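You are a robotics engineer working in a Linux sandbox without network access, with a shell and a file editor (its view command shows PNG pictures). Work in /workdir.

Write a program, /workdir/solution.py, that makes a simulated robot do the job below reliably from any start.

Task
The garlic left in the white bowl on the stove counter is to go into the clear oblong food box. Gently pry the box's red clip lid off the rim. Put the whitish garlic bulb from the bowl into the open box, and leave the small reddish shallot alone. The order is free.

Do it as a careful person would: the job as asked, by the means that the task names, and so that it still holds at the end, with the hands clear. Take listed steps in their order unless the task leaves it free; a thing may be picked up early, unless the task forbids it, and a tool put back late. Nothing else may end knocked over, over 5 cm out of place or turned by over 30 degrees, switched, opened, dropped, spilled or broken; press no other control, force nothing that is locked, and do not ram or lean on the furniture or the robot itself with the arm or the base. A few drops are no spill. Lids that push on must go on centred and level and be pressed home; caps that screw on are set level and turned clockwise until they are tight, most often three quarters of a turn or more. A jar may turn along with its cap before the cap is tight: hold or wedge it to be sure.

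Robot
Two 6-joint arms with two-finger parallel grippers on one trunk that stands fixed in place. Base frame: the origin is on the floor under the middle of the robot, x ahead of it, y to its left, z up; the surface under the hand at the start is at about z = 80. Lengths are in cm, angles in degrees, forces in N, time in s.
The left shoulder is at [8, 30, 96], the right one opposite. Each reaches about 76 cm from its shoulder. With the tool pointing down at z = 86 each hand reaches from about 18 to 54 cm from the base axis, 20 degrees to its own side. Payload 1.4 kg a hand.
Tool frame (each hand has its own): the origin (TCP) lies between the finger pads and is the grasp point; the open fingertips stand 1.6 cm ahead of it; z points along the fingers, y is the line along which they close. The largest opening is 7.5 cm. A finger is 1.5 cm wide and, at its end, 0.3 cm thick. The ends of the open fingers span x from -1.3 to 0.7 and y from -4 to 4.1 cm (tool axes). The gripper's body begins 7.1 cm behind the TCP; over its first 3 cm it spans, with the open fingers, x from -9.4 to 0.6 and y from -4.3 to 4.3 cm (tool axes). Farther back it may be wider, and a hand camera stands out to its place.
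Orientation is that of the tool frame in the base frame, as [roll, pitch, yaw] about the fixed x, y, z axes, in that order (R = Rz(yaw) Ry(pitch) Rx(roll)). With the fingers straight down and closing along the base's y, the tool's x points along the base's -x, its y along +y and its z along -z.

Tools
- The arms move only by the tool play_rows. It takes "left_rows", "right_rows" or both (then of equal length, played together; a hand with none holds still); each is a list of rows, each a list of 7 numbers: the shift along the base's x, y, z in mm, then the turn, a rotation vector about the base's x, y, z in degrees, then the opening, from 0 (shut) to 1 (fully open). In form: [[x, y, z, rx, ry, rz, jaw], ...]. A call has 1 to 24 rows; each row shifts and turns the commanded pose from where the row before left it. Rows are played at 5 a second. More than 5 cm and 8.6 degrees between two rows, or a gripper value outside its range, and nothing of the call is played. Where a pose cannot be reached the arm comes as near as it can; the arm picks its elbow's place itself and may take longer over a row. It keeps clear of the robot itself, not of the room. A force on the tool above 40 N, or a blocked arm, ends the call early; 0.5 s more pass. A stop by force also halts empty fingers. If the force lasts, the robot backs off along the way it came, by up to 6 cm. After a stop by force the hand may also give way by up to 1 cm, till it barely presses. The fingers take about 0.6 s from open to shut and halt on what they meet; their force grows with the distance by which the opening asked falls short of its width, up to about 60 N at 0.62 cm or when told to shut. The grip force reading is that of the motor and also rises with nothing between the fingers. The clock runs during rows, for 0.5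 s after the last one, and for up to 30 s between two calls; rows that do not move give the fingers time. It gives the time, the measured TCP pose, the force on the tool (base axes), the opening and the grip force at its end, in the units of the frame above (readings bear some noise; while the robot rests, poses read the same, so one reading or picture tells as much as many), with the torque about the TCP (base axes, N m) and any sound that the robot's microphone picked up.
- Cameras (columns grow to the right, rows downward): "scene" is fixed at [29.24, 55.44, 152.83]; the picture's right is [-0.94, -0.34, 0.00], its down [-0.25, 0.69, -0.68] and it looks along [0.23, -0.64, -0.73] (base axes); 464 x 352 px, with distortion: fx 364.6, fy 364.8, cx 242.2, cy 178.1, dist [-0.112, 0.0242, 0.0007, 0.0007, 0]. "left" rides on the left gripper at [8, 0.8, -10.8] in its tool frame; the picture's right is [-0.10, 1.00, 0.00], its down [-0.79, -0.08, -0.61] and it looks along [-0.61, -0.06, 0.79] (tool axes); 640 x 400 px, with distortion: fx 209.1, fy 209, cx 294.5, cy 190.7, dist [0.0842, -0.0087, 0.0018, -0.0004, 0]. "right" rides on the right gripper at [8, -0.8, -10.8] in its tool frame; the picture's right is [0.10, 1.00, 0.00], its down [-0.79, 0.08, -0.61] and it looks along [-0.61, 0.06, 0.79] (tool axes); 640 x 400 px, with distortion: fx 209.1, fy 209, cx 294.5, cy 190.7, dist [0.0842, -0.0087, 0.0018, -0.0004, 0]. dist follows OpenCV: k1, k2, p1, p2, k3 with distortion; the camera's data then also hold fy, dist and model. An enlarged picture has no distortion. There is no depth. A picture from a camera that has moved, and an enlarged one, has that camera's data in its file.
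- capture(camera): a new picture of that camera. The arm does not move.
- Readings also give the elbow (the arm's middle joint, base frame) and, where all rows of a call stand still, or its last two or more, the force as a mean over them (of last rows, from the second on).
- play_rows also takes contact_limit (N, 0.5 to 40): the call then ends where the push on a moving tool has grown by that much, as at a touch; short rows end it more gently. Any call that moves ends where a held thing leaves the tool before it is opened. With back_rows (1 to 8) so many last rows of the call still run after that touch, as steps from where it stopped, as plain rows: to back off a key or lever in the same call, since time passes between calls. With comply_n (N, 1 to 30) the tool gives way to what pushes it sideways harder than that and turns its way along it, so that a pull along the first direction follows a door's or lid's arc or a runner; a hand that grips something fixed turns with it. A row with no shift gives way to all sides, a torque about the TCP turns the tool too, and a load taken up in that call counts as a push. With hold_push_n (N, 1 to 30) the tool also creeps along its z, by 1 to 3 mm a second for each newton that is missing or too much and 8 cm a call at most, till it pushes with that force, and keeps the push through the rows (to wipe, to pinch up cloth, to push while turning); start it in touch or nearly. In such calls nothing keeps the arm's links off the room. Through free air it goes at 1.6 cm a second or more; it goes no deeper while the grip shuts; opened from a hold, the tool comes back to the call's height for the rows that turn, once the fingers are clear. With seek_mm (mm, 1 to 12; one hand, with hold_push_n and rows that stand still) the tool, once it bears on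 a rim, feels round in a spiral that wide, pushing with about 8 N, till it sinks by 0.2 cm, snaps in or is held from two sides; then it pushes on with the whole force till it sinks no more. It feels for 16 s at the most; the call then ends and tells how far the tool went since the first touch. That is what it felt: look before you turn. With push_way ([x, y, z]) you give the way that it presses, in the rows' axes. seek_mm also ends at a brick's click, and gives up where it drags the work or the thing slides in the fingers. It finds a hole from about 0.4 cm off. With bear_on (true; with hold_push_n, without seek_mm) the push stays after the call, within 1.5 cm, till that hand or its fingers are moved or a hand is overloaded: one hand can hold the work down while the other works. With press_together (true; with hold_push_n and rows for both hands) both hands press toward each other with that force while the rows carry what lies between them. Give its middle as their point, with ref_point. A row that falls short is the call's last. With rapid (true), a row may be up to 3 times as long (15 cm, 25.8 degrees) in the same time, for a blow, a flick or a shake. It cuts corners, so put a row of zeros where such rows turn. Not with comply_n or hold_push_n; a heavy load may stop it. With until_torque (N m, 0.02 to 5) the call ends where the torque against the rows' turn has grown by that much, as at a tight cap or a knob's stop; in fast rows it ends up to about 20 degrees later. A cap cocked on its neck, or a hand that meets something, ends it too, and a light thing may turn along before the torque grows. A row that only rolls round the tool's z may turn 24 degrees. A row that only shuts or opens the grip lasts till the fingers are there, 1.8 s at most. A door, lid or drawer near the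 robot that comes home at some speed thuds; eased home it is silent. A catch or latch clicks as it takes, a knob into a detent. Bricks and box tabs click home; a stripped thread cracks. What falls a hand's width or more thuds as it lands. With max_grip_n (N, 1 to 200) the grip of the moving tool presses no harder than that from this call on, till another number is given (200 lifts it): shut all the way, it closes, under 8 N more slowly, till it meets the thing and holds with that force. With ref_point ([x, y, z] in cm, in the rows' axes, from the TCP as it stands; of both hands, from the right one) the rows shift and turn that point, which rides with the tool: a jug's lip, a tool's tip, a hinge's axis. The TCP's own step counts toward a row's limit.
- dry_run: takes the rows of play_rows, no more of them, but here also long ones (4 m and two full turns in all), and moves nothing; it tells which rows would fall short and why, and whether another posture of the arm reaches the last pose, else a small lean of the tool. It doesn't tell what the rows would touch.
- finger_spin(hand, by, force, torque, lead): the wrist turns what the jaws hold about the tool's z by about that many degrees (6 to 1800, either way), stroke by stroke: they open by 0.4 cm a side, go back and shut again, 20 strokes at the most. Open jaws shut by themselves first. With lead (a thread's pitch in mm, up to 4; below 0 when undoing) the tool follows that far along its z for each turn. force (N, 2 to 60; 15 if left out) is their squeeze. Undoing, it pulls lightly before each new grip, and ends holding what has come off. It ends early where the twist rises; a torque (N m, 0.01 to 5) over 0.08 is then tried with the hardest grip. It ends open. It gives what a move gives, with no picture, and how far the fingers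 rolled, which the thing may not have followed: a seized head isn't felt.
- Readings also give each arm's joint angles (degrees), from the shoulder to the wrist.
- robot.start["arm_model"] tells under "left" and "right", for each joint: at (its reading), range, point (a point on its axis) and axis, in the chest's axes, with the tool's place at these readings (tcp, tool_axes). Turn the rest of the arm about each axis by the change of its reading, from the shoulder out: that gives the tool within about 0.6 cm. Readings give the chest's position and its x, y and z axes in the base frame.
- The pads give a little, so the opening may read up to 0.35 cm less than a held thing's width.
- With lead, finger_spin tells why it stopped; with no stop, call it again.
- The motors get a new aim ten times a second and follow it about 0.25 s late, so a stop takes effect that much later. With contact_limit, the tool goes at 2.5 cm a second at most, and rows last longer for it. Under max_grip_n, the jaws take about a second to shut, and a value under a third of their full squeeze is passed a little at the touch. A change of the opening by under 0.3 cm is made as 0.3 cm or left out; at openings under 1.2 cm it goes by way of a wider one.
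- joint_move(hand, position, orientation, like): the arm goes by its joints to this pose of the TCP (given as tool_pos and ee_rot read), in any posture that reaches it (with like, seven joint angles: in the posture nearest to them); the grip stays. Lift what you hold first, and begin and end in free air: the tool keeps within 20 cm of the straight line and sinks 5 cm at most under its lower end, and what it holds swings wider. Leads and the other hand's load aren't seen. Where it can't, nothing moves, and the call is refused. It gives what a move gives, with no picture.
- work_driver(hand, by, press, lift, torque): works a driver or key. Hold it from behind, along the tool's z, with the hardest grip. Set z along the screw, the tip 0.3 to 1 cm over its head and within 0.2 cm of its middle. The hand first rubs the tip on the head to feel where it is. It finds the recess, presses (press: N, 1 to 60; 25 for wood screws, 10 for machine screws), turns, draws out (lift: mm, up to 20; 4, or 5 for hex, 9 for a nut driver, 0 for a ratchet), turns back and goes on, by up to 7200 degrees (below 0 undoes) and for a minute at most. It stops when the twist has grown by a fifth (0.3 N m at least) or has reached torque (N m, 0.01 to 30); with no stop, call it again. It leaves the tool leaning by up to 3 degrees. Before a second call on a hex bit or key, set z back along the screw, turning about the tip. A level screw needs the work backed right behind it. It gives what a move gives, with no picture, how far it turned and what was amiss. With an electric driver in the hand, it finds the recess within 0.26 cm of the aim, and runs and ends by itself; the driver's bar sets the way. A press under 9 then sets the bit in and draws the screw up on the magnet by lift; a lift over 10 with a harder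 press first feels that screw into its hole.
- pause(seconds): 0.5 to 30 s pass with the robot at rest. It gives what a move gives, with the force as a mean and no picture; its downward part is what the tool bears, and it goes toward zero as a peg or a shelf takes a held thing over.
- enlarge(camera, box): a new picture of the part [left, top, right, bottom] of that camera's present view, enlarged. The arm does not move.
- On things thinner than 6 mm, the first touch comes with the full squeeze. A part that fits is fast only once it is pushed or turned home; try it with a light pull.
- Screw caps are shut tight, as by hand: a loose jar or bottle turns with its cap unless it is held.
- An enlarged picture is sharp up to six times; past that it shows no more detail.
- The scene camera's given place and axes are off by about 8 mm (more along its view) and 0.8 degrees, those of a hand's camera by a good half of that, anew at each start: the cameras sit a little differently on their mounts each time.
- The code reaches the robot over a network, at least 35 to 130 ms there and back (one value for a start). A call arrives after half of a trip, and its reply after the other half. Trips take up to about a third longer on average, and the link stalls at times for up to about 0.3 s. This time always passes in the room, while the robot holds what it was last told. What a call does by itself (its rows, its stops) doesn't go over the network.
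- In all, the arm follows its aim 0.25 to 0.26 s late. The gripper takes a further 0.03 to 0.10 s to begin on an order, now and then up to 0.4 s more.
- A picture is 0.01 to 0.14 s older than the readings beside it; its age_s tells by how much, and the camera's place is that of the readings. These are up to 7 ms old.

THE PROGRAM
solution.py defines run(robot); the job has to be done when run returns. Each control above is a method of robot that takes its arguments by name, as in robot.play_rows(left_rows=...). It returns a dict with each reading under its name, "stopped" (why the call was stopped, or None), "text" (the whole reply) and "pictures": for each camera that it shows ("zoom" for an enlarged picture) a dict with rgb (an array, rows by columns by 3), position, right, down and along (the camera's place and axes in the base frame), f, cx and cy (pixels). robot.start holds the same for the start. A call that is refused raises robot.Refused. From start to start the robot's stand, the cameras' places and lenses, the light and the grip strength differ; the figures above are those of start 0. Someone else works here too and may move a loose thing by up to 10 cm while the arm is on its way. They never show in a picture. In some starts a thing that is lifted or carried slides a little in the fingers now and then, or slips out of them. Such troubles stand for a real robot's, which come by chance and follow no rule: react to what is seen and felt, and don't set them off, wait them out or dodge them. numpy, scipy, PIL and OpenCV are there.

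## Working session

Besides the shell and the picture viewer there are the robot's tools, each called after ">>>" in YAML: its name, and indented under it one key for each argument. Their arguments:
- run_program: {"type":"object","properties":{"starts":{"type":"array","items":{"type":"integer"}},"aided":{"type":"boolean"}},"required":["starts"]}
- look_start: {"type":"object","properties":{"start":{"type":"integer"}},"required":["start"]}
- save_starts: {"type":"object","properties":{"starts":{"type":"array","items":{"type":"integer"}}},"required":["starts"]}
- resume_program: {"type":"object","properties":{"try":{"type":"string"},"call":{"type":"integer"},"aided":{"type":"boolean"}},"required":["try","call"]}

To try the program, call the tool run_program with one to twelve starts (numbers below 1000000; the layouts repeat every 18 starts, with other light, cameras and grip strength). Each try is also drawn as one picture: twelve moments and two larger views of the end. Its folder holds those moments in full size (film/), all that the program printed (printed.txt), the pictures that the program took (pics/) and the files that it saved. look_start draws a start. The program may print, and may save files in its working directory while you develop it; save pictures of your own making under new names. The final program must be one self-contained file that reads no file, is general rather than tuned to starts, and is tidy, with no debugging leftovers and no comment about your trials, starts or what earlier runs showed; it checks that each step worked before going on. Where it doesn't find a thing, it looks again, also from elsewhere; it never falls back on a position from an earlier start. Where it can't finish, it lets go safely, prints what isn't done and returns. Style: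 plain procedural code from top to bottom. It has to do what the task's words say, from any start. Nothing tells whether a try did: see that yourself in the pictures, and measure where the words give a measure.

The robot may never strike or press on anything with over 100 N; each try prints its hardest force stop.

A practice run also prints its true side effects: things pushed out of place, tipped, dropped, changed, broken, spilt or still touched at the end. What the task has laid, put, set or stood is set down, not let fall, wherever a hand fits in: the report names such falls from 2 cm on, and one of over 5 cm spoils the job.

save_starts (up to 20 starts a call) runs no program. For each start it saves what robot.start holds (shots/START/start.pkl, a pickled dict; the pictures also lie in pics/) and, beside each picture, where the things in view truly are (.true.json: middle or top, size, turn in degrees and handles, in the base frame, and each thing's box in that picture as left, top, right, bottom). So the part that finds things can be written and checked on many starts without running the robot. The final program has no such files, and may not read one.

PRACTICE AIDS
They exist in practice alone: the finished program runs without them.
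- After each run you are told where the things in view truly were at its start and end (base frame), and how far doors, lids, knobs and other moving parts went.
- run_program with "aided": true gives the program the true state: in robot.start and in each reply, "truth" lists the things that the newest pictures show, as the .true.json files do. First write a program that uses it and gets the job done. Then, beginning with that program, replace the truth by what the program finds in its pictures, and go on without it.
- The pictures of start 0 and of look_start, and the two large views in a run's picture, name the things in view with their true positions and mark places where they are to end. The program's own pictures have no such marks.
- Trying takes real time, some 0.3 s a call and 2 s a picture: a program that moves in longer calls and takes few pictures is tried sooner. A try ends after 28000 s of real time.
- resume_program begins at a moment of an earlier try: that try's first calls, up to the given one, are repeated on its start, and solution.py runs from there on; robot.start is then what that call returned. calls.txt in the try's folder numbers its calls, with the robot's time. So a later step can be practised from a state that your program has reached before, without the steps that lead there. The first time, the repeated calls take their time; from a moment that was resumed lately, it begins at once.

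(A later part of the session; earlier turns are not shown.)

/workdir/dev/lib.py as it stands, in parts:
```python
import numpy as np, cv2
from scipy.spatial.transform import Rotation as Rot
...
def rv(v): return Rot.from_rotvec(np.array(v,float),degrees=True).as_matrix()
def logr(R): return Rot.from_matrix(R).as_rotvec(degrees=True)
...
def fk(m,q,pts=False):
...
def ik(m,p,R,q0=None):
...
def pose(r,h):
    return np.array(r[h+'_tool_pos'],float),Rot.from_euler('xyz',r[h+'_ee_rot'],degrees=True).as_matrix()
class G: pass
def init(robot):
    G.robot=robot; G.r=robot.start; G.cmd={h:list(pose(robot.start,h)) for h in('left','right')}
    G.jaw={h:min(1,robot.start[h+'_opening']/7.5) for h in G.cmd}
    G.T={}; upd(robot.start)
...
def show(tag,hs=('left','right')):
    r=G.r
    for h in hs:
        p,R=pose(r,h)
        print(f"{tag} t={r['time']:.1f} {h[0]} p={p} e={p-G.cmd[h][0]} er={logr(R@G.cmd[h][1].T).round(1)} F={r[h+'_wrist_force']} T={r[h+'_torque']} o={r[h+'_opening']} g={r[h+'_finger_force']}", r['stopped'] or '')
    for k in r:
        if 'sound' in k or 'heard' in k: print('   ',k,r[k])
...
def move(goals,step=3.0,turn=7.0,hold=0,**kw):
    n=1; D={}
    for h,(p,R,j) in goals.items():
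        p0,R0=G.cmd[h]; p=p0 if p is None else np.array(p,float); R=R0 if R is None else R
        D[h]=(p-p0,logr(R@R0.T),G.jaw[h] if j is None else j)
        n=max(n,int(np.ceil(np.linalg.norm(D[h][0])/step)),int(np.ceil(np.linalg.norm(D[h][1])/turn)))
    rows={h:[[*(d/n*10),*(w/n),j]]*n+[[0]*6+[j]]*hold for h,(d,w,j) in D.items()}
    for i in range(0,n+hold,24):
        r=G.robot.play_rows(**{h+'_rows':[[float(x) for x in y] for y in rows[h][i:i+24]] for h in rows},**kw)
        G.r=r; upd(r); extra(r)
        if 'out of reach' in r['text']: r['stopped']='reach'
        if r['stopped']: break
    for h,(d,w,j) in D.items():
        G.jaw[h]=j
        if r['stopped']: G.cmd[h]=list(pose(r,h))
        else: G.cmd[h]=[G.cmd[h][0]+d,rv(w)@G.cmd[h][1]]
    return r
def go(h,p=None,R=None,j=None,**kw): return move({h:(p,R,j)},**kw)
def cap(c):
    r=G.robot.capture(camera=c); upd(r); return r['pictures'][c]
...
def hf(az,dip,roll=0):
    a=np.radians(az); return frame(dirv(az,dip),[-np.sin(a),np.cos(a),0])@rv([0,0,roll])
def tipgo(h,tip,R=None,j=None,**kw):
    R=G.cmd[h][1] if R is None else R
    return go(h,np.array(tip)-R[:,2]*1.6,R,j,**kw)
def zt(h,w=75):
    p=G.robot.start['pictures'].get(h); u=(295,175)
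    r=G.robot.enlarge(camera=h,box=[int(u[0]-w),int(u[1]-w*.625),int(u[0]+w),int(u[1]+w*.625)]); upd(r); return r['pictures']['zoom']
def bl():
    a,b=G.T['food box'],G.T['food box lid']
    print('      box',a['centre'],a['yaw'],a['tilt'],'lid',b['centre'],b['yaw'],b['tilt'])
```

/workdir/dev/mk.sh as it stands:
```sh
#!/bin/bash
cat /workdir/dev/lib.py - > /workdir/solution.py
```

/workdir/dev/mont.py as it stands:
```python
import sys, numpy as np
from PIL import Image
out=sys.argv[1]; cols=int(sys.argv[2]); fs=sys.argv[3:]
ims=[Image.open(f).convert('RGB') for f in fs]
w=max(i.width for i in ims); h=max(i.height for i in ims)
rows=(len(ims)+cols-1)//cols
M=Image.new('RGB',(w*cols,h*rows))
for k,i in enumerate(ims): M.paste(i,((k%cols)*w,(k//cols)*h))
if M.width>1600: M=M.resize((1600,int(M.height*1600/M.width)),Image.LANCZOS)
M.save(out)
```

>>> run_program:
  starts: [2]
  aided: true

```text
start 2: the program ran to its end; ended at 20 s after 19 calls; force stops 0; side effects: tub0 is still touched; tub0/cap is still touched; picture: runs/009_start2/film.png
truly, at the start (base frame, cm): food box middle [51.5, -11.0, 83.4], turned -90.0 degrees; garlic bulb middle [68.5, 6.4, 83.5], turned -90.0 degrees; shallot middle [47.5, 25.0, 81.7], turned -90.0 degrees; food box lid middle [51.5, -11.0, 86.6], turned -90.0 degrees; tomato sauce bottle middle [63.0, 31.2, 91.8], turned -90.0 degrees; sugar jar middle [68.0, 20.5, 90.7], turned -90.0 degrees; annatto oil bottle middle [71.0, -33.5, 91.8], turned -90.0 degrees; sugar jar lid middle [68.0, 20.5, 100.5], turned -90.0 degrees; stock powder jar middle [74.0, 35.8, 91.2], turned -90.0 degrees; pan lid middle [71.5, -13.6, 85.6], turned -90.0 degrees; brown plate middle [71.5, -13.6, 81.7], turned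 -90.0 degrees; stock powder jar lid middle [74.0, 35.8, 101.5], turned -90.0 degrees; serving bowl middle [68.5, 6.4, 83.6], turned -90.0 degrees; hob right zone button middle [65.0, 64.0, 86.0], slid to -0.0 (shut 0.0, open 0.2)
truly, at the end (base frame, cm): food box middle [52.0, -11.9, 83.5], turned -91.0 degrees; garlic bulb middle [68.5, 6.4, 83.5], turned -90.0 degrees; food box lid middle [52.1, -11.9, 86.8], turned -91.0 degrees; serving bowl middle [68.5, 6.4, 83.6], turned -90.0 degrees; pan lid middle [71.5, -13.6, 85.6], turned -90.0 degrees; brown plate middle [71.5, -13.6, 81.7], turned -90.0 degrees; annatto oil bottle middle [71.0, -33.5, 91.8], turned -90.0 degrees; shallot middle [47.5, 25.0, 81.7], turned -90.0 degrees; sugar jar middle [68.0, 20.5, 90.7], turned -90.0 degrees; sugar jar lid middle [68.0, 20.5, 100.5], turned -90.0 degrees; tomato sauce bottle middle [63.0, 31.2, 91.8], turned -90.0 degrees; salt jar middle [86.0, -39.3, 89.9], turned -90.0 degrees; ladle middle [91.6, -17.6, 94.1], turned -1.0 degrees; utensil holder middle [93.5, -14.2, 90.5], turned -90.0 degrees
truly, parts that move: hob right zone button slides from 0 (shut) to 2 (open) mm: -0 at the start, -0 to -0 on the way, -0 at the end
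4 -0.5  86.03] e=[-0.05  0.47  0.51] er=[-0.3 -0.8 -0.1] F=[-5.3, 3.0, 3.5] T=[-0.01, -0.13, -0.01] o=0.0 g=37.1 
push t=11.8 l p=[50.26 -0.9  86.04] e=[0.17 0.87 0.52] er=[-0.4 -0.5 -0.1] F=[-3.1, 4.7, 2.2] T=[0.01, -0.04, -0.06] o=0.0 g=37.0 
push t=11.8 r p=[ 50.48 -20.47  86.47] e=[ 0.11 -0.54 -0.17] er=[ 0.2  0.1 -0.2] F=[-0.2, -1.6, -0.8] T=[0.2, -0.08, -0.13] o=0.88 g=52.4 
      box [51.7, -11.5, 83.4] -91.0 0 lid [51.7, -11.5, 86.7] -91.0 0
push t=12.8 l p=[50.52 -1.39 86.  ] e=[0.43 1.38 0.48] er=[-0.4 -0.4  0.3] F=[-3.5, 7.8, 3.3] T=[0.01, -0.02, -0.09] o=0.0 g=36.5 
push t=12.8 r p=[ 50.59 -20.85  86.48] e=[ 0.22 -0.92 -0.16] er=[ 0.2  0.  -0.7] F=[-0.9, -2.3, 0.0] T=[0.2, -0.04, -0.11] o=0.88 g=52.1 
      box [51.9, -11.9, 83.4] -91.0 0 lid [51.9, -11.9, 86.7] -91.0 0
push t=13.8 l p=[50.82 -1.93 86.02] e=[0.73 1.84 0.5 ] er=[-0.4 -0.4  0.8] F=[-4.3, 8.4, 3.7] T=[-0.02, -0.01, -0.05] o=0.0 g=36.6 
push t=13.8 r p=[ 50.72 -21.32  86.52] e=[ 0.35 -1.39 -0.12] er=[ 0.2 -0.2 -1.3] F=[-0.1, -3.1, -0.1] T=[0.23, -0.1, -0.14] o=0.88 g=51.9 
      box [52.1, -12.5, 83.4] -92.0 0 lid [52.1, -12.4, 86.7] -92.0 0
lever t=15.2 l p=[51.06 -2.28 85.63] e=[ 0.95  1.55 -0.16] er=[0.2 0.5 2. ] F=[-1.3, 4.6, 0.0] T=[-0.03, 0.0, -0.03] o=0.0 g=36.8 
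lever t=15.2 r p=[ 50.73 -21.36  86.54] e=[ 0.36 -1.43 -0.1 ] er=[ 0.2 -0.2 -1.4] F=[-1.0, -2.4, 0.7] T=[0.2, -0.05, -0.12] o=0.88 g=51.8 
      box [52.2, -12.5, 83.4] -92.0 0 lid [52.2, -12.5, 86.7] -92.0 0
lever t=16.8 l p=[50.4  -2.63 84.35] e=[ 0.27  1.31 -1.7 ] er=[1.6 2.1 1.9] F=[-5.8, 3.9, -0.5] T=[0.0, -0.05, -0.02] o=0.0 g=36.8 
lever t=16.8 r p=[ 50.72 -21.3   86.57] e=[ 0.35 -1.37 -0.07] er=[ 0.1 -0.2 -1.2] F=[-0.5, -3.0, -1.0] T=[0.18, -0.03, -0.17] o=0.88 g=52.4 
      box [52.1, -12.4, 83.4] -92.0 0 lid [52.1, -12.4, 86.7] -92.0 0
lever t=18.2 l p=[50.46 -2.59 84.7 ] e=[ 0.29  1.49 -1.59] er=[2.4 1.5 2. ] F=[-0.2, 3.8, -2.6] T=[0.06, -0.04, 0.06] o=0.0 g=36.4 
lever t=18.2 r p=[ 50.75 -20.86  86.63] e=[ 0.38 -0.93 -0.01] er=[ 0.2 -0.3 -0.9] F=[2.6, -2.8, 0.8] T=[0.15, -0.07, -0.13] o=0.88 g=52.0 
      box [52.1, -12.0, 83.5] -92.0 1 lid [52.1, -11.9, 86.7] -92.0 1
lever t=19.8 l p=[50.4  -2.84 85.57] e=[ 0.18  1.43 -0.92] er=[2.4 0.9 1.7] F=[-7.1, 5.0, -1.0] T=[0.04, -0.02, 0.04] o=0.0 g=36.6 
lever t=19.8 r p=[ 50.72 -20.83  86.67] e=[ 0.35 -0.9   0.03] er=[ 0.3 -0.2 -0.8] F=[1.7, -3.1, -0.2] T=[0.17, -0.05, -0.11] o=0.88 g=52.0 
      box [52.0, -11.9, 83.5] -91.0 1 lid [52.1, -11.9, 86.8] -91.0 1
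```

```bash
cd /workdir; head -8 runs/009_start2/printed.txt | cut -c1-150; python3 dev/mont.py pics/a.png 3 runs/009_start2/pics/*zoom.png
```

```text
low t=6.2 l p=[49.29  1.74 86.18] e=[0.07 0.26 0.18] er=[ 0.2 -0.1  0.4] F=[-3.4, 1.4, 2.9] T=[0.03, -0.02, 0.05] o=0.0 g=36.7 
low t=6.2 r p=[ 49.24 -24.36  87.19] e=[ 0.03 -0.1   0.15] er=[-0.8 -0.1 -0.3] F=[-5.5, 4.1, 3.4] T=[-0.05, 0.04, 0.02] o=3.43 g=0.1 
shut t=9.4 r p=[ 50.4  -20.09  86.45] e=[ 0.03 -0.16 -0.19] er=[0.1 0.2 0.2] F=[-1.1, 0.2, -0.2] T=[0.2, -0.06, -0.16] o=0.88 g=52.5 
      box [51.5, -11.0, 83.4] -90.0 0 lid [51.5, -11.0, 86.7] -90.0 0
near t=10.6 l p=[50.04 -0.5  86.03] e=[-0.05  0.47  0.51] er=[-0.3 -0.8 -0.1] F=[-5.3, 3.0, 3.5] T=[-0.01, -0.13, -0.01] o=0.0 g=37.1 
push t=11.8 l p=[50.26 -0.9  86.04] e=[0.17 0.87 0.52] er=[-0.4 -0.5 -0.1] F=[-3.1, 4.7, 2.2] T=[0.01, -0.04, -0.06] o=0.0 g=37.0 
push t=11.8 r p=[ 50.48 -20.47  86.47] e=[ 0.11 -0.54 -0.17] er=[ 0.2  0.1 -0.2] F=[-0.2, -1.6, -0.8] T=[0.2, -0.08, -0.13] o=0.88 g=52.4 
      box [51.7, -11.5, 83.4] -91.0 0 lid [51.7, -11.5, 86.7] -91.0 0
```

View /workdir/pics/a.png

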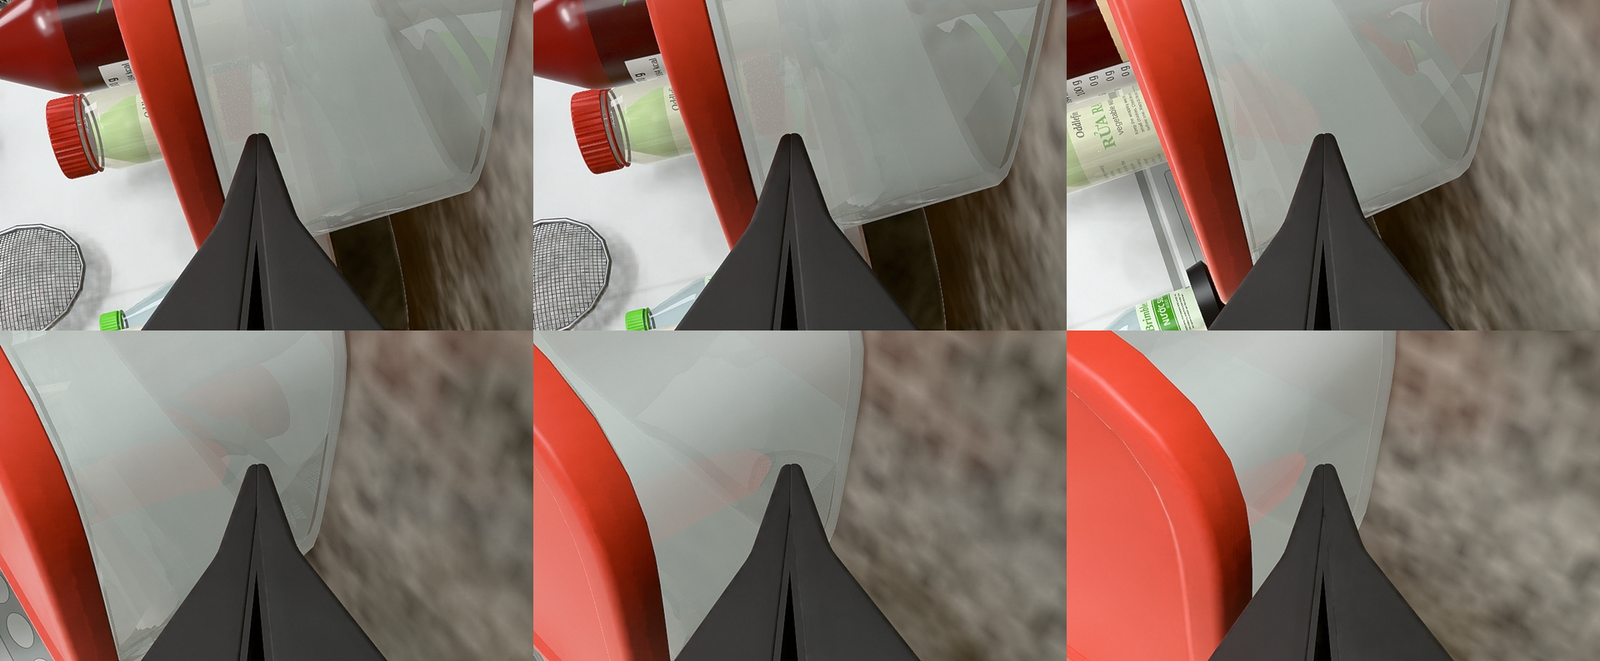

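```bash
cd /workdir; cat >> dev/lib.py <<'E'
IDX=[0,1,3,4,5,6]
def jac(m,q):
    R=np.eye(3); t=np.zeros(3); A=[]; P=[]
    for i in range(7):
        a=np.array(m['axis'][i]); c=np.array(m['point'][i])
        A.append(R@a); P.append(R@c+t)
        Q=rv(a*(q[i]-m['at'][i])); t=R@(c-Q@c)+t; R=R@Q
    p=R@np.array(m['tcp'])+t
    return np.array([np.r_[np.cross(A[i],(p-P[i])/100),A[i]] for i in IDX]).T
E
cat > dev/fitk.py <<'E'
import sys,pickle,re; sys.path.insert(0,'dev')
from lib import *
s=pickle.load(open('shots/2/start.pkl','rb'))
m=s['arm_model']['left']
def one(p,e,er,Rc,F,T,q0):
    p=np.array(p); qc,_=ik(m,p-e,Rc,q0); q,_=ik(m,p,rv(er)@Rc,qc)
    tau=jac(m,q).T@np.r_[F,T]; dq=np.radians(q-qc)[IDX]
    print('dq',np.degrees(dq),'tau',tau,'k',(tau/dq).round(0))
one([55.39,-7.17,88.3],[4.61,-2.74,-1.11],[-8.8,-13.1,.6],hf(-38,55),[-.1,.8,10.7],[.06,-.07,.07],None)
one([50.82,-1.93,86.02],[.73,1.84,.5],[-.4,-.4,.8],hf(-75,8,-90),[-4.3,8.4,3.7],[-.02,-.01,-.05],[18,56,0,100,-48,34,75])
E
python3 dev/fitk.py
```

```text
dq [ -0.32   1.49   8.24 -25.48   0.89  -0.44] tau [-0.43 -6.38 -4.17 -1.61  0.22 -0.06] k [  77. -246.  -29.    4.   14.    8.]
dq [-2.32 -0.83  0.79 -0.31 -1.54 -0.2 ] tau [-2.34 -1.22  0.55 -0.23 -0.85  0.1 ] k [ 58.  84.  40.  42.  32. -29.]
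```

```bash
cd /workdir; python3 - <<'E'
s=open('dev/lib.py').read()
s=s.replace("""        else: G.cmd[h]=[G.cmd[h][0]+d,rv(w)@G.cmd[h][1]]
    return r""","""        else: G.cmd[h]=[G.cmd[h][0]+d,rv(w)@G.cmd[h][1]]
    G.log.append(({k:v for k,v in r.items() if k!='pictures'},{h:list(G.cmd[h]) for h in G.cmd}))
    pickle.dump((G.robot.start.get('arm_model'),G.log),open('log.pkl','wb'))
    return r""").replace("G.T={};","G.T={}; G.log=[];").replace("import numpy as np, cv2","import numpy as np, cv2, pickle")
open('dev/lib.py','w').write(s)
E
dev/mk.sh <<'E'
def run(robot):
    init(robot)
    c=np.array(G.T['food box lid']['centre'])
    move({'right':([40,-30,95],None,None),'left':([40,25,96],None,0)})
    move({'right':([43,-26,94],hf(45,15,90),None),'left':([44,8,95],hf(-60,20,-90),0)})
    R=hf(75,5,90); z=R[:,2]; RL=hf(-75,8,-90); zl=RL[:,2]
    E=c+[-1.0,-8.45,0]; W=c+[-1,7.7,-1.2]
    move({'right':(E-z*5,R,0.45),'left':(W-zl*5,RL,0)})
    go('right',E-z*0.5,step=1)
    go('right',j=0,hold=3); bl()
    tipgo('left',W+[0,0.3,0],step=1); zt('left')
    for k in (2,4,6):
        move({'left':(W-[0,k,0]-zl*1.6,None,0),'right':(E-z*.5+[0,k,0],None,0)},step=.5); show('push'); bl()
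    zt('left')
    for dip in (16,24,32,40):
        tipgo('left',W-[0,6,0],hf(-75,dip,-90),turn=3); show('lever',['left']); zt('left'); bl()
E
```

```text
(no output)
```

>>> run_program:
  starts: [2]
  aided: true

```text
start 2: the program ran to its end; ended at 21 s after 19 calls; force stops 0; side effects: tub0 is still touched; tub0/cap is still touched; picture: runs/010_start2/film.png
truly, at the start (base frame, cm): food box middle [51.5, -11.0, 83.4], turned -90.0 degrees; garlic bulb middle [68.5, 6.4, 83.5], turned -90.0 degrees; shallot middle [47.5, 25.0, 81.7], turned -90.0 degrees; food box lid middle [51.5, -11.0, 86.6], turned -90.0 degrees; tomato sauce bottle middle [63.0, 31.2, 91.8], turned -90.0 degrees; sugar jar middle [68.0, 20.5, 90.7], turned -90.0 degrees; annatto oil bottle middle [71.0, -33.5, 91.8], turned -90.0 degrees; sugar jar lid middle [68.0, 20.5, 100.5], turned -90.0 degrees; stock powder jar middle [74.0, 35.8, 91.2], turned -90.0 degrees; pan lid middle [71.5, -13.6, 85.6], turned -90.0 degrees; brown plate middle [71.5, -13.6, 81.7], turned -90.0 degrees; stock powder jar lid middle [74.0, 35.8, 101.5], turned -90.0 degrees; serving bowl middle [68.5, 6.4, 83.6], turned -90.0 degrees; hob right zone button middle [65.0, 64.0, 86.0], slid to -0.0 (shut 0.0, open 0.2)
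truly, at the end (base frame, cm): food box middle [54.3, -9.5, 83.9], turned -97.0 degrees; garlic bulb middle [70.1, 6.4, 83.5], turned -91.0 degrees; food box lid middle [54.2, -9.2, 87.2], turned -97.0 degrees; serving bowl middle [70.1, 6.4, 83.6], turned -91.0 degrees; pan lid middle [72.0, -13.8, 85.6], turned -90.0 degrees; brown plate middle [71.8, -13.7, 81.7], turned -90.0 degrees; annatto oil bottle middle [71.0, -33.5, 91.8], turned -90.0 degrees; sugar jar middle [68.0, 20.5, 90.7], turned -90.0 degrees; shallot middle [47.5, 25.0, 81.7], turned -90.0 degrees; sugar jar lid middle [68.0, 20.5, 100.5], turned -90.0 degrees; tomato sauce bottle middle [63.0, 31.2, 91.8], turned -90.0 degrees; salt jar middle [86.0, -39.3, 89.9], turned -90.0 degrees; ladle middle [91.6, -17.6, 94.1], turned -1.0 degrees; utensil holder middle [93.5, -14.2, 90.5], turned -90.0 degrees; stock powder jar middle [74.0, 35.8, 91.2], turned -90.0 degrees; lid rack middle [97.0, 9.0, 89.4], turned -90.0 degrees
truly, parts that move: hob right zone button slides from 0 (shut) to 2 (open) mm: -0 at the start, -0 to -0 on the way, -0 at the end
      box [51.5, -11.0, 83.4] -90.0 0 lid [51.5, -11.0, 86.7] -90.0 0
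push t=12.3 l p=[51.61 -1.17 86.12] e=[1.52 2.6  0.5 ] er=[-0.2 -0.5  2.7] F=[-5.6, 11.5, 3.1] T=[-0.03, -0.1, -0.01] o=0.0 g=36.7 
push t=12.3 r p=[ 51.24 -20.28  86.71] e=[ 0.87 -2.35  0.07] er=[-0.1 -0.5 -3.1] F=[3.7, -9.9, -0.8] T=[0.23, -0.01, -0.12] o=0.88 g=51.4 
      box [52.9, -11.6, 83.5] -94.0 1 lid [53.0, -11.6, 86.8] -94.0 1
push t=13.7 l p=[53.47 -1.49 86.12] e=[3.38 4.28 0.5 ] er=[ 0.3 -1.1  6.8] F=[-8.4, 18.1, 5.3] T=[-0.06, -0.11, 0.16] o=0.0 g=37.0 
push t=13.7 r p=[ 52.18 -20.    87.  ] e=[ 1.81 -4.07  0.36] er=[-0.6 -1.1 -6.6] F=[-1.6, -14.7, 2.4] T=[0.19, 0.07, -0.18] o=0.88 g=52.0 
      box [54.6, -11.7, 83.6] -98.0 2 lid [54.6, -11.6, 86.9] -98.0 2
push t=15.3 l p=[54.86 -1.84 86.08] e=[4.77 5.93 0.46] er=[ 0.2 -1.   9.3] F=[-7.4, 23.8, 5.4] T=[-0.05, -0.13, 0.21] o=0.0 g=36.2 
push t=15.3 r p=[ 52.87 -19.73  87.32] e=[ 2.5  -5.8   0.68] er=[-0.5 -1.  -9.1] F=[-1.9, -22.4, 2.9] T=[0.05, 0.12, -0.35] o=0.86 g=51.8 
      box [55.7, -11.9, 83.8] -101.0 3 lid [55.7, -11.7, 87.0] -101.0 3
lever t=16.6 l p=[55.03 -1.95 86.49] e=[4.93 5.86 0.65] er=[-0.1 -1.5  8.9] F=[-0.4, 21.1, 2.7] T=[-0.08, -0.06, 0.2] o=0.0 g=37.2 
      box [55.7, -11.9, 83.8] -101.0 3 lid [55.7, -11.7, 87.1] -101.0 3
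lever t=17.9 l p=[55.   -1.65 82.87] e=[ 4.88  6.24 -3.18] er=[ 6.1  0.2 12. ] F=[1.2, 15.3, -3.4] T=[0.08, -0.08, 0.08] o=0.0 g=36.5 
      box [55.3, -10.5, 84.0] -100.0 5 lid [55.2, -10.3, 87.2] -100.0 5
lever t=19.2 l p=[54.96 -1.68 83.1 ] e=[ 4.81  6.31 -3.15] er=[ 7.6 -1.2 11.3] F=[-0.1, 15.0, -2.1] T=[0.03, -0.07, 0.05] o=0.0 g=36.7 
      box [55.1, -10.3, 84.0] -99.0 5 lid [55.1, -10.0, 87.3] -99.0 5
lever t=20.6 l p=[53.98 -1.21 83.18] e=[ 3.8   6.91 -3.25] er=[ 9.5 -0.6  9.9] F=[-5.3, 18.1, -0.7] T=[-0.38, -0.12, -0.09] o=0.0 g=36.7 
      box [54.3, -9.5, 83.9] -97.0 5 lid [54.2, -9.2, 87.2] -97.0 5
```

```bash
cd /workdir; ls runs/010_start2; cat > dev/fitk.py <<'E'
import sys,pickle,re; sys.path.insert(0,'dev')
from lib import *
M,L=pickle.load(open(sys.argv[1]+'/log.pkl','rb'))
for h in ('left','right'):
  A=[]
  for r,c in L:
    q=np.array(r[h+'_joint angles']); qc,_=ik(M[h],*c[h],q)
    tau=jac(M[h],q).T@np.r_[r[h+'_wrist_force'],r[h+'_torque']]; dq=np.radians(q-qc)[IDX]
    A.append((dq,tau)); print(h[0],np.degrees(dq).round(1),tau)
  dq,tau=np.array(A).transpose(1,0,2)
  print('k',(dq*tau).sum(0)/(dq*dq).sum(0))
E
python3 dev/fitk.py runs/010_start2;  python3 dev/mont.py pics/a.png 3 runs/010_start2/pics/*zoom.png
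```

```text
calls.txt
film
film.png
log.pkl
pics
printed.txt
solution.py
l [-0.1  0.3  0.7 -0.3 -0.1 -0.2] [-0.26  0.4   0.25 -0.11  0.12 -0.09]
l [-0.2 -0.3 -0.6  0.2  0.2 -0.2] [-0.67 -0.81 -0.71 -0.25  0.04  0.11]
l [-0.3 -0.7  0.8  0.2  0.2 -0.4] [ 0.61 -1.22  0.39 -0.19 -0.9   0.13]
l [-0.3 -0.7  0.8  0.2  0.2 -0.4] [ 0.05 -0.73  0.43 -0.06 -0.67  0.12]
l [-0.3 -0.7  0.7  0.2  0.2 -0.4] [-0.28 -1.25 -0.1  -0.23 -0.47  0.13]
l [-0.9 -0.8  0.6 -0.3 -1.2 -0.3] [-0.05 -1.37  0.46 -0.31 -1.09  0.05]
l [-3.3 -0.9  0.9 -0.4 -0.5 -0.2] [-3.49 -0.81  1.12 -0.17 -0.91 -0.02]
l [-5.2 -1.2  1.2 -0.7  1.7 -0.3] [-6.1  -1.58  1.46 -0.36 -0.97  0.05]
l [-7.1 -1.1  1.2 -0.8  2.3 -0.1] [-9.47 -1.64  1.49 -0.4  -0.43  0.02]
l [-7.1 -0.9  0.6 -1.5  1.8  0.3] [-10.42  -0.89   0.76   0.04   0.8   -0.09]
l [-6.2  1.2  0.8  1.5  7.9 -1.4] [-7.95  2.37  2.27  0.95  1.63 -0.48]
l [-5.9  1.   0.7  1.4  9.1 -1.8] [-7.36  1.83  2.27  1.1   1.55 -0.49]
l [-5.8  0.   2.   2.6  9.5 -2.3] [-6.94  1.65  3.39  2.06  1.08 -0.66]
k [73.73 86.42 77.66 34.16  8.67 14.3 ]
r [-0.1  0.7  0.8 -0.7  0.   0. ] [-0.04  0.81  0.51 -0.14  0.01  0.04]
r [ 0.1 -0.2 -0.7  0.9  0.4 -0.6] [-0.03 -0.86 -0.69 -0.21 -0.13  0.17]
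r [-0.1 -1.1  0.9 -0.8  0.8  0.6] [ 1.94 -0.74  0.91  0.71 -0.55  0.19]
r [-0.2  0.6 -0.5 -0.5 -0.3  0.3] [ 0.27 -0.43 -0.15 -0.03 -0.16  0.04]
r [-0.1  0.5 -0.5  0.7 -0.4 -0.4] [ 0.04  0.14  0.25  0.04 -0.12 -0.  ]
r [-0.5  0.5 -0.5  0.6 -0.4 -0.4] [-0.4  -0.32 -0.19 -0.02 -0.12  0.08]
r [-3.   0.1 -0.7  0.2  0.2 -0.2] [-4.96 -0.13 -1.14 -0.21  0.76  0.  ]
r [-5.  -0.3 -0.3 -1.2  1.6  0.9] [-6.8  -0.97 -0.58 -0.08  0.05  0.2 ]
r [-7.2 -0.8 -0.2 -0.9  1.9  0.9] [-10.65  -1.24  -0.87  -0.14   0.56   0.2 ]
r [-7.1 -0.8 -0.2 -1.   1.9  1.1] [-9.99 -1.24 -0.66 -0.12  0.41  0.21]
r [-5.6 -0.8 -0.2 -2.7  1.5  1.3] [-7.38 -1.71 -1.09 -0.26  0.45  0.18]
r [-5.3 -0.8 -0.2 -2.9  1.3  1.3] [-7.32 -1.59 -1.04 -0.29  0.43  0.06]
r [-4.6 -0.8 -0.2 -1.8  0.3  1.2] [-6.39 -0.85 -0.68 -0.14  0.2   0.04]
k [80.48 66.06 61.61  3.43 11.41  6.12]
```

View /workdir/pics/a.png

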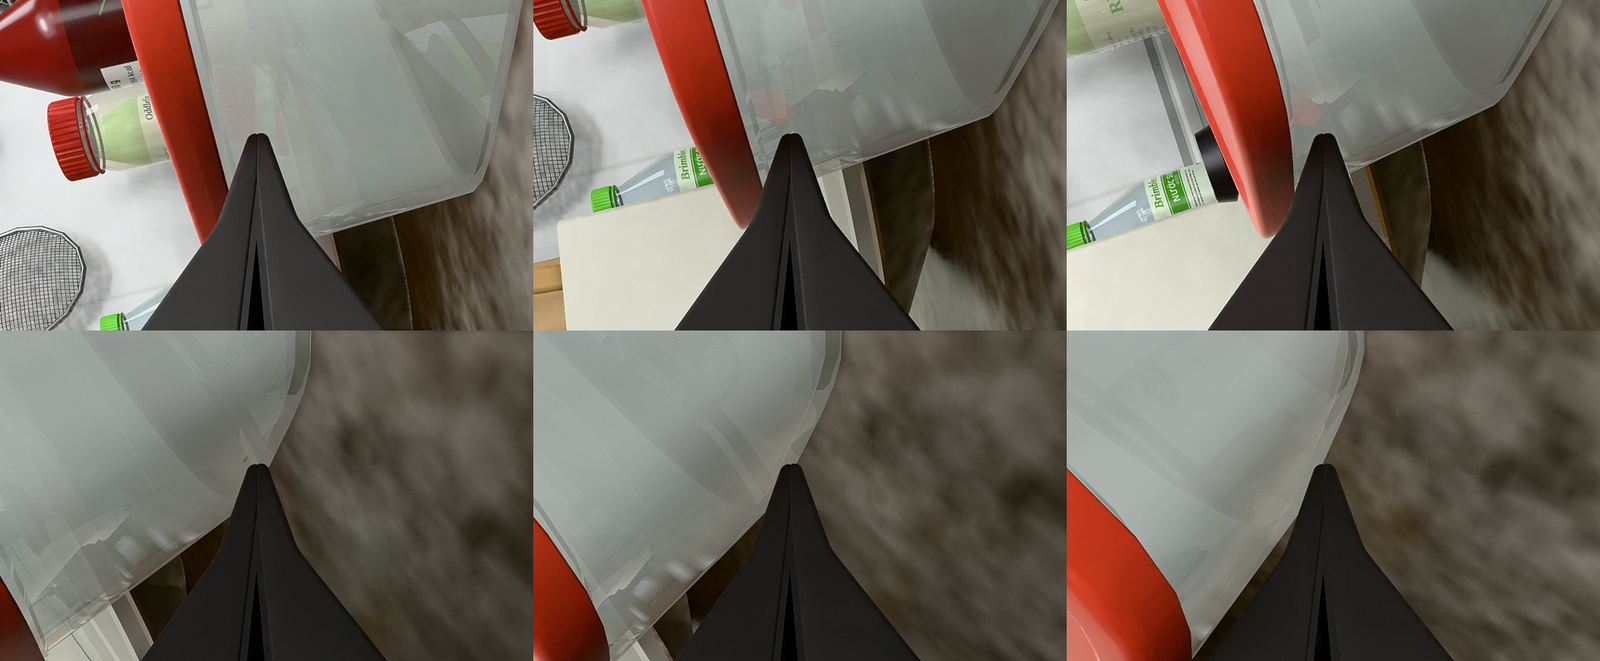

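```bash
cd /workdir; cat >> dev/lib.py <<'E'
KP=np.array([80,80,80,40,10,10.])
def ffw(h,p,R,F,at=1.6,T=(0,0,0)):
    m=G.M[h]; q,e=ik(m,np.array(p,float),R,G.r[h+'_joint angles'])
    F=np.array(F,float); W=np.r_[F,np.cross(R[:,2]*at/100,F)+T]
    qc=q.copy(); qc[IDX]+=np.degrees(jac(m,q).T@W/KP)
    if e>.1: print('ik miss',h,e)
    return fk(m,qc)
def show2(tag,want):
    r=G.r
    for h,(p0,R0) in want.items():
        p,R=pose(r,h)
        print(f"{tag} {h[0]} d={p-p0} dr={logr(R@R0.T).round(1)} F={r[h+'_wrist_force']} o={r[h+'_opening']} g={r[h+'_finger_force']}", r['stopped'] or '')
E
sed -i "s/G.T={}; G.log=\[\];/G.T={}; G.log=[]; G.M=robot.start.get('arm_model');/" dev/lib.py
dev/mk.sh <<'E'
def run(robot):
    init(robot)
    c=np.array(G.T['food box lid']['centre'])
    move({'right':([40,-30,95],None,None),'left':([40,25,96],None,0)})
    move({'right':([43,-26,94],hf(45,15,90),None),'left':([46,8,95],hf(-60,10,-90),0)})
    R=hf(72,5,90); z=R[:,2]; RL=hf(-72,-12,-90); zl=RL[:,2]
    E=c+[-1.0,-8.45,0]
    go('right',E-z*5,R,0.45)
    go('right',E-z*0.3,step=1)
    go('right',j=0,hold=3); bl()
    go('right',E-z*0.3+[0,0,5],step=1); bl()
    c=np.array(G.T['food box lid']['centre']); W=c+[-1,7.7,-1.3]
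    tipgo('left',W+[0,3,0],RL); tipgo('left',W+[0,0.3,0],step=1); zt('left'); print(G.r['left_joint angles'])
    w={h:pose(G.r,h) for h in G.cmd}
    for N in (5,10,15):
        move({'left':(*ffw('left',*w['left'],[0,-N,0]),0),'right':(*ffw('right',*w['right'],[0,N,1]),0)},step=.5,turn=2); show2('push',w); bl()
    zt('left')
    for j in (.06,.12,.18,.25,.35):
        go('left',j=j,hold=2); show2('open',{'left':w['left']}); zt('left'); bl()
E
```

```text
(no output)
```

>>> run_program:
  starts: [2]
  aided: true

```text
start 2: the program ran to its end; ended at 26 s after 23 calls; force stops 0; side effects: tub0 was pushed out of place; tub0 is still touched; tub0/cap is still touched; picture: runs/011_start2/film.png
truly, at the start (base frame, cm): food box middle [51.5, -11.0, 83.4], turned -90.0 degrees; garlic bulb middle [68.5, 6.4, 83.5], turned -90.0 degrees; shallot middle [47.5, 25.0, 81.7], turned -90.0 degrees; food box lid middle [51.5, -11.0, 86.6], turned -90.0 degrees; tomato sauce bottle middle [63.0, 31.2, 91.8], turned -90.0 degrees; sugar jar middle [68.0, 20.5, 90.7], turned -90.0 degrees; annatto oil bottle middle [71.0, -33.5, 91.8], turned -90.0 degrees; sugar jar lid middle [68.0, 20.5, 100.5], turned -90.0 degrees; stock powder jar middle [74.0, 35.8, 91.2], turned -90.0 degrees; pan lid middle [71.5, -13.6, 85.6], turned -90.0 degrees; brown plate middle [71.5, -13.6, 81.7], turned -90.0 degrees; stock powder jar lid middle [74.0, 35.8, 101.5], turned -90.0 degrees; serving bowl middle [68.5, 6.4, 83.6], turned -90.0 degrees; hob right zone button middle [65.0, 64.0, 86.0], slid to -0.0 (shut 0.0, open 0.2)
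truly, at the end (base frame, cm): food box middle [52.2, -11.9, 86.6], turned -92.0 degrees; garlic bulb middle [68.5, 6.4, 83.5], turned -90.0 degrees; food box lid middle [52.2, -11.5, 89.8], turned -92.0 degrees; serving bowl middle [68.5, 6.4, 83.6], turned -90.0 degrees; pan lid middle [71.5, -13.6, 85.6], turned -90.0 degrees; annatto oil bottle middle [71.0, -33.5, 91.8], turned -90.0 degrees; brown plate middle [71.5, -13.6, 81.7], turned -90.0 degrees; shallot middle [47.5, 25.0, 81.7], turned -90.0 degrees; sugar jar middle [68.0, 20.5, 90.7], turned -90.0 degrees; sugar jar lid middle [68.0, 20.5, 100.5], turned -90.0 degrees; tomato sauce bottle middle [63.0, 31.2, 91.8], turned -90.0 degrees; salt jar middle [86.0, -39.3, 89.9], turned -90.0 degrees; salt jar lid middle [86.0, -39.3, 99.0], turned -90.0 degrees; ladle middle [91.6, -17.6, 94.1], turned -1.0 degrees; utensil holder middle [93.5, -14.2, 90.5], turned -90.0 degrees; stock powder jar middle [74.0, 35.8, 91.2], turned -90.0 degrees
truly, parts that move: hob right zone button slides from 0 (shut) to 2 (open) mm: -0 at the start, -0 to -0 on the way, -0 at the end
      box [51.5, -11.0, 83.7] -90.0 3 lid [51.5, -10.8, 87.0] -90.0 3
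      box [51.3, -10.9, 87.3] -90.0 4 lid [51.4, -10.7, 90.5] -90.0 4
   > left hand out of reach, approached as far as the arm can: row 4 (row 4: joint 4 at its end (1 is at the shoulder); short by 2.3 cm and 7.0 degrees)
[17.5, 61.5, 0.0, 104.8, -86.8, 40.5, 97.8]
push l d=[-0.05 -0.05 -0.02] dr=[ 0.  -0.1 -0.4] F=[-1.3, 6.3, 2.6] o=0.0 g=36.6 
push r d=[-0.02  0.05 -0.09] dr=[-0.  -0.  -0.1] F=[-5.1, -2.5, -0.3] o=0.86 g=51.9 
      box [52.0, -11.8, 86.8] -92.0 5 lid [52.1, -11.5, 90.1] -92.0 5
push l d=[-0.21 -0.16 -0.08] dr=[ 0.  -0.1 -0.8] F=[-1.9, 9.9, 2.3] o=0.0 g=37.4 
push r d=[-0.06  0.16 -0.09] dr=[-0.  -0.1  0.2] F=[1.8, -9.1, -1.4] o=0.86 g=51.8 
      box [52.0, -11.8, 86.8] -92.0 5 lid [52.1, -11.5, 90.0] -92.0 5
push l d=[-0.23 -0.26  0.17] dr=[-0.2 -0.9 -0.8] F=[-0.4, 14.4, -0.5] o=0.0 g=37.0 
push r d=[0.01 0.28 0.17] dr=[ 0.1 -1.2  0.5] F=[-1.3, -11.8, 0.5] o=0.86 g=51.2 
      box [52.1, -11.8, 87.1] -92.0 5 lid [52.2, -11.5, 90.3] -92.0 5
open l d=[-0.27 -0.26  0.14] dr=[-0.3 -0.8 -0.8] F=[-1.8, 13.1, 2.1] o=0.47 g=4.1 
      box [52.1, -11.8, 87.0] -92.0 5 lid [52.2, -11.5, 90.3] -92.0 5
open l d=[-0.28 -0.25  0.14] dr=[-0.3 -0.9 -0.9] F=[-0.8, 13.6, 1.8] o=0.94 g=0.1 
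      box [52.1, -11.8, 87.0] -92.0 5 lid [52.2, -11.4, 90.3] -92.0 5
open l d=[-0.27 -0.28  0.1 ] dr=[-0.2 -0.9 -0.9] F=[-0.3, 13.6, 0.6] o=1.33 g=0.0 
      box [52.1, -11.8, 86.9] -92.0 6 lid [52.2, -11.5, 90.1] -92.0 6
open l d=[-0.26 -0.27  0.14] dr=[-0.2 -1.1 -0.9] F=[-1.5, 14.7, 0.9] o=1.82 g=0.1 
      box [52.2, -11.9, 86.8] -92.0 7 lid [52.2, -11.5, 90.0] -92.0 7
open l d=[-0.26 -0.26  0.17] dr=[-0.3 -1.2 -0.9] F=[-2.7, 13.2, 1.5] o=2.6 g=0.0 
      box [52.2, -11.9, 86.6] -92.0 8 lid [52.2, -11.5, 89.8] -92.0 8
```

```bash
cd /workdir; python3 dev/mont.py pics/a.png 3 $(ls runs/011_start2/pics/*zoom.png | sed -n '2,7p')
```

```text
(no output)
```

View /workdir/pics/a.png

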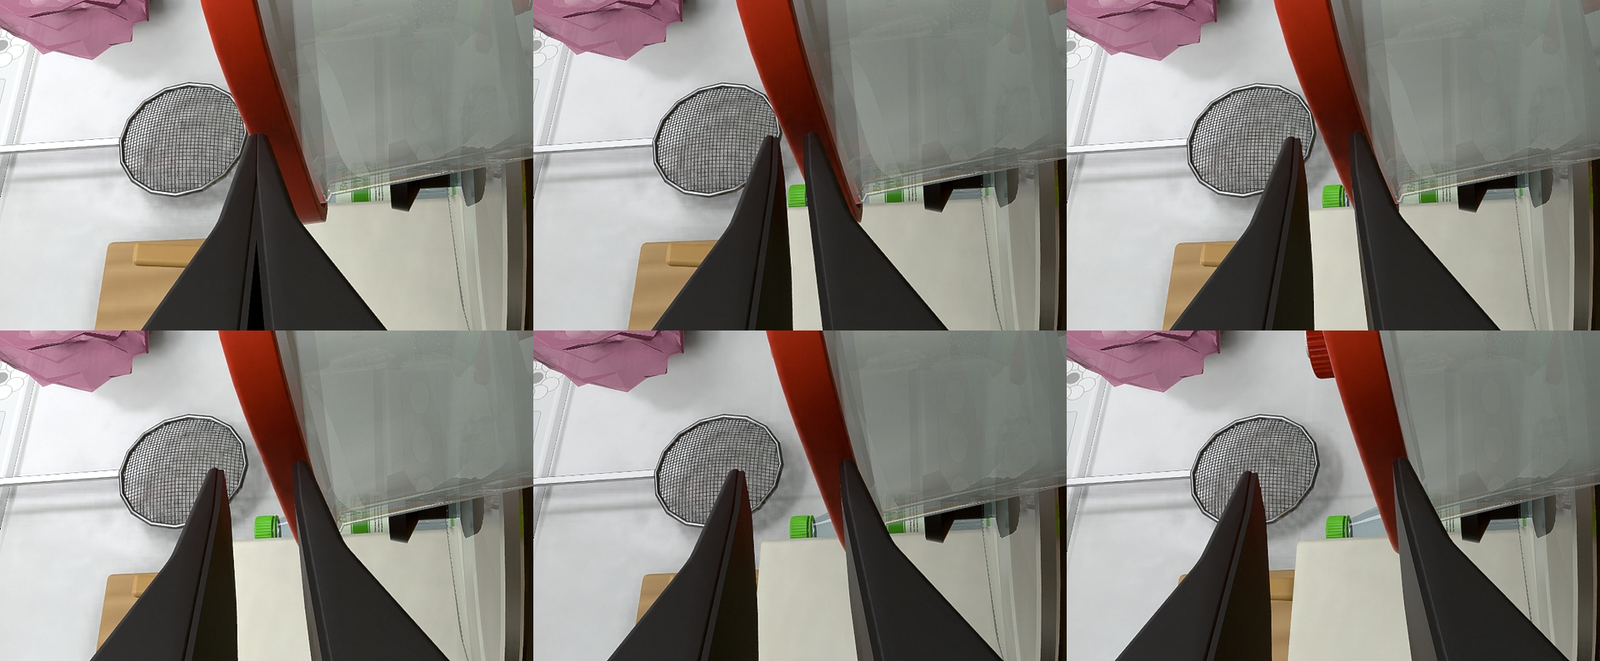

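```bash
cd /workdir; dev/mk.sh <<'E'
def run(robot):
    init(robot)
    c=np.array(G.T['food box lid']['centre'])
    move({'right':([40,-30,95],None,None),'left':([40,25,96],None,None)})
    move({'right':([43,-26,94],hf(45,15,90),None),'left':([46,8,95],hf(-60,10,-90),None)})
    R=hf(72,5,90); z=R[:,2]; RL=hf(-78,2,-90); zl=RL[:,2]
    E=c+[-1.0,-8.45,0]; W=c+[-1,8.45,-0.2]
    move({'right':(E-z*5,R,0.45),'left':(W-zl*5,RL,0.45)})
    move({'right':(E-z*.3,R,0.45),'left':(W-zl*.3,RL,0.45)},step=1)
    move({'right':(None,None,0),'left':(None,None,0)},hold=3); show('shut'); bl(); zt('left')
    w={h:list(pose(G.r,h)) for h in G.cmd}
    for N in (10,20):
        move({'left':(*ffw('left',*w['left'],[0,-N,0]),0),'right':(*ffw('right',*w['right'],[0,N,0]),0)},step=.5,turn=2); show2('push',w); bl()
    pl,Rl=w['left']; tip=pl+Rl[:,2]*1.6+Rl[:,1]*.44
    for d in (0,6,12,18,24,30,36):
        R2=rv([d,0,0])@Rl; p2=tip-R2[:,2]*1.6-R2[:,1]*1.0
        move({'left':(*ffw('left',p2,R2,[0,-N,0]),2/7.5)},step=.5,turn=2); show2('lever',{'left':(p2,R2)}); zt('left'); bl()
E
```

```text
(no output)
```

>>> run_program:
  starts: [2]
  aided: true

```text
start 2: the program ran to its end; ended at 23 s after 22 calls; force stops 0; side effects: tub0 is still touched; tub0/cap is still touched; picture: runs/012_start2/film.png
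truly, at the start (base frame, cm): food box middle [51.5, -11.0, 83.4], turned -90.0 degrees; garlic bulb middle [68.5, 6.4, 83.5], turned -90.0 degrees; shallot middle [47.5, 25.0, 81.7], turned -90.0 degrees; food box lid middle [51.5, -11.0, 86.6], turned -90.0 degrees; tomato sauce bottle middle [63.0, 31.2, 91.8], turned -90.0 degrees; sugar jar middle [68.0, 20.5, 90.7], turned -90.0 degrees; annatto oil bottle middle [71.0, -33.5, 91.8], turned -90.0 degrees; sugar jar lid middle [68.0, 20.5, 100.5], turned -90.0 degrees; stock powder jar middle [74.0, 35.8, 91.2], turned -90.0 degrees; pan lid middle [71.5, -13.6, 85.6], turned -90.0 degrees; brown plate middle [71.5, -13.6, 81.7], turned -90.0 degrees; stock powder jar lid middle [74.0, 35.8, 101.5], turned -90.0 degrees; serving bowl middle [68.5, 6.4, 83.6], turned -90.0 degrees; hob right zone button middle [65.0, 64.0, 86.0], slid to -0.0 (shut 0.0, open 0.2)
truly, at the end (base frame, cm): food box middle [51.4, -11.3, 83.9], turned -91.0 degrees; garlic bulb middle [68.5, 6.4, 83.5], turned -90.0 degrees; food box lid middle [51.3, -11.1, 87.1], turned -91.0 degrees; serving bowl middle [68.5, 6.4, 83.6], turned -90.0 degrees; pan lid middle [71.5, -13.6, 85.6], turned -90.0 degrees; brown plate middle [71.5, -13.6, 81.7], turned -90.0 degrees; annatto oil bottle middle [71.0, -33.5, 91.8], turned -90.0 degrees; shallot middle [47.5, 25.0, 81.7], turned -90.0 degrees; sugar jar middle [68.0, 20.5, 90.7], turned -90.0 degrees; sugar jar lid middle [68.0, 20.5, 100.5], turned -90.0 degrees; tomato sauce bottle middle [63.0, 31.2, 91.8], turned -90.0 degrees; salt jar middle [86.0, -39.3, 89.9], turned -90.0 degrees; ladle middle [91.6, -17.6, 94.1], turned -1.0 degrees; utensil holder middle [93.5, -14.2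, 90.5], turned -90.0 degrees
truly, parts that move: hob right zone button slides from 0 (shut) to 2 (open) mm: -0 at the start, -0 to -0 on the way, -0 at the end
shut t=9.6 l p=[51.36 -1.21 87.02] e=[0.92 1.05 0.61] er=[-0.4  0.1  1.5] F=[-1.1, 3.9, 2.0] T=[-0.28, 0.07, -0.01] o=0.91 g=51.8 
shut t=9.6 r p=[ 50.83 -20.85  87.18] e=[ 0.42 -1.12  0.55] er=[-0.5 -1.8 -1.2] F=[-0.6, -4.5, 0.6] T=[0.16, -0.05, 0.04] o=0.88 g=51.9 
      box [52.5, -12.1, 83.8] -93.0 3 lid [52.4, -11.9, 87.0] -93.0 3
push l d=[-0.06 -0.14  0.09] dr=[-0.1  0.5 -0.1] F=[0.3, 9.8, -1.3] o=0.91 g=52.0 
push r d=[-0.06  0.15 -0.01] dr=[-0.  -0.1  0.2] F=[0.0, -8.1, -1.0] o=0.86 g=52.0 
      box [52.5, -12.1, 83.7] -93.0 3 lid [52.4, -11.9, 87.0] -93.0 3
push l d=[-0.22 -0.39  0.12] dr=[-0.2  0.6 -0.2] F=[0.6, 18.3, -1.1] o=0.91 g=51.7 
push r d=[-0.08  0.39  0.07] dr=[ 0.1 -0.3  0.8] F=[0.4, -18.4, 0.6] o=0.86 g=52.4 
      box [52.5, -12.1, 83.8] -93.0 3 lid [52.5, -11.9, 87.0] -93.0 3
lever l d=[-0.22 -0.46 -0.04] dr=[-0.5 -0.3 -0.3] F=[3.7, 17.2, -1.4] o=2.0 g=0.2 
      box [52.5, -12.1, 83.8] -93.0 3 lid [52.5, -11.9, 87.0] -93.0 3
lever l d=[-0.18 -0.5   0.23] dr=[-0.5 -0.2 -0.8] F=[-0.4, 17.8, -1.0] o=2.0 g=0.4 
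      box [52.5, -12.1, 83.8] -93.0 3 lid [52.5, -11.9, 87.0] -93.0 3
lever l d=[-0.14 -0.61  0.36] dr=[-0.5 -0.1 -0.4] F=[-0.3, 16.2, -0.7] o=2.03 g=1.2 
      box [52.5, -12.0, 83.8] -93.0 3 lid [52.4, -11.9, 87.1] -93.0 3
lever l d=[-0.19 -0.7   0.44] dr=[-0.6 -0.2 -0.6] F=[1.1, 17.1, -2.0] o=2.03 g=2.2 
      box [52.4, -11.9, 83.8] -93.0 4 lid [52.3, -11.7, 87.1] -93.0 4
lever l d=[-0.39 -0.63  0.42] dr=[-0.8  0.4 -1.1] F=[1.2, 15.6, -0.4] o=2.05 g=3.0 
      box [52.2, -11.7, 83.9] -92.0 4 lid [52.1, -11.5, 87.1] -92.0 4
lever l d=[-0.51 -0.76  0.38] dr=[-1.   0.8 -0.8] F=[1.9, 15.5, -1.0] o=2.08 g=3.1 
      box [52.1, -11.7, 83.9] -92.0 4 lid [52.0, -11.4, 87.2] -92.0 4
lever l d=[-1.17 -0.61  0.34] dr=[-1.1  3.1 -1.4] F=[-1.4, 16.8, -0.9] o=2.13 g=9.9 
      box [51.4, -11.3, 83.9] -91.0 4 lid [51.3, -11.1, 87.1] -91.0 4
```

```bash
cd /workdir; python3 dev/mont.py pics/a.png 3 $(ls runs/012_start2/pics/*zoom.png | sed -n '1p;4,8p')
```

```text
(no output)
```

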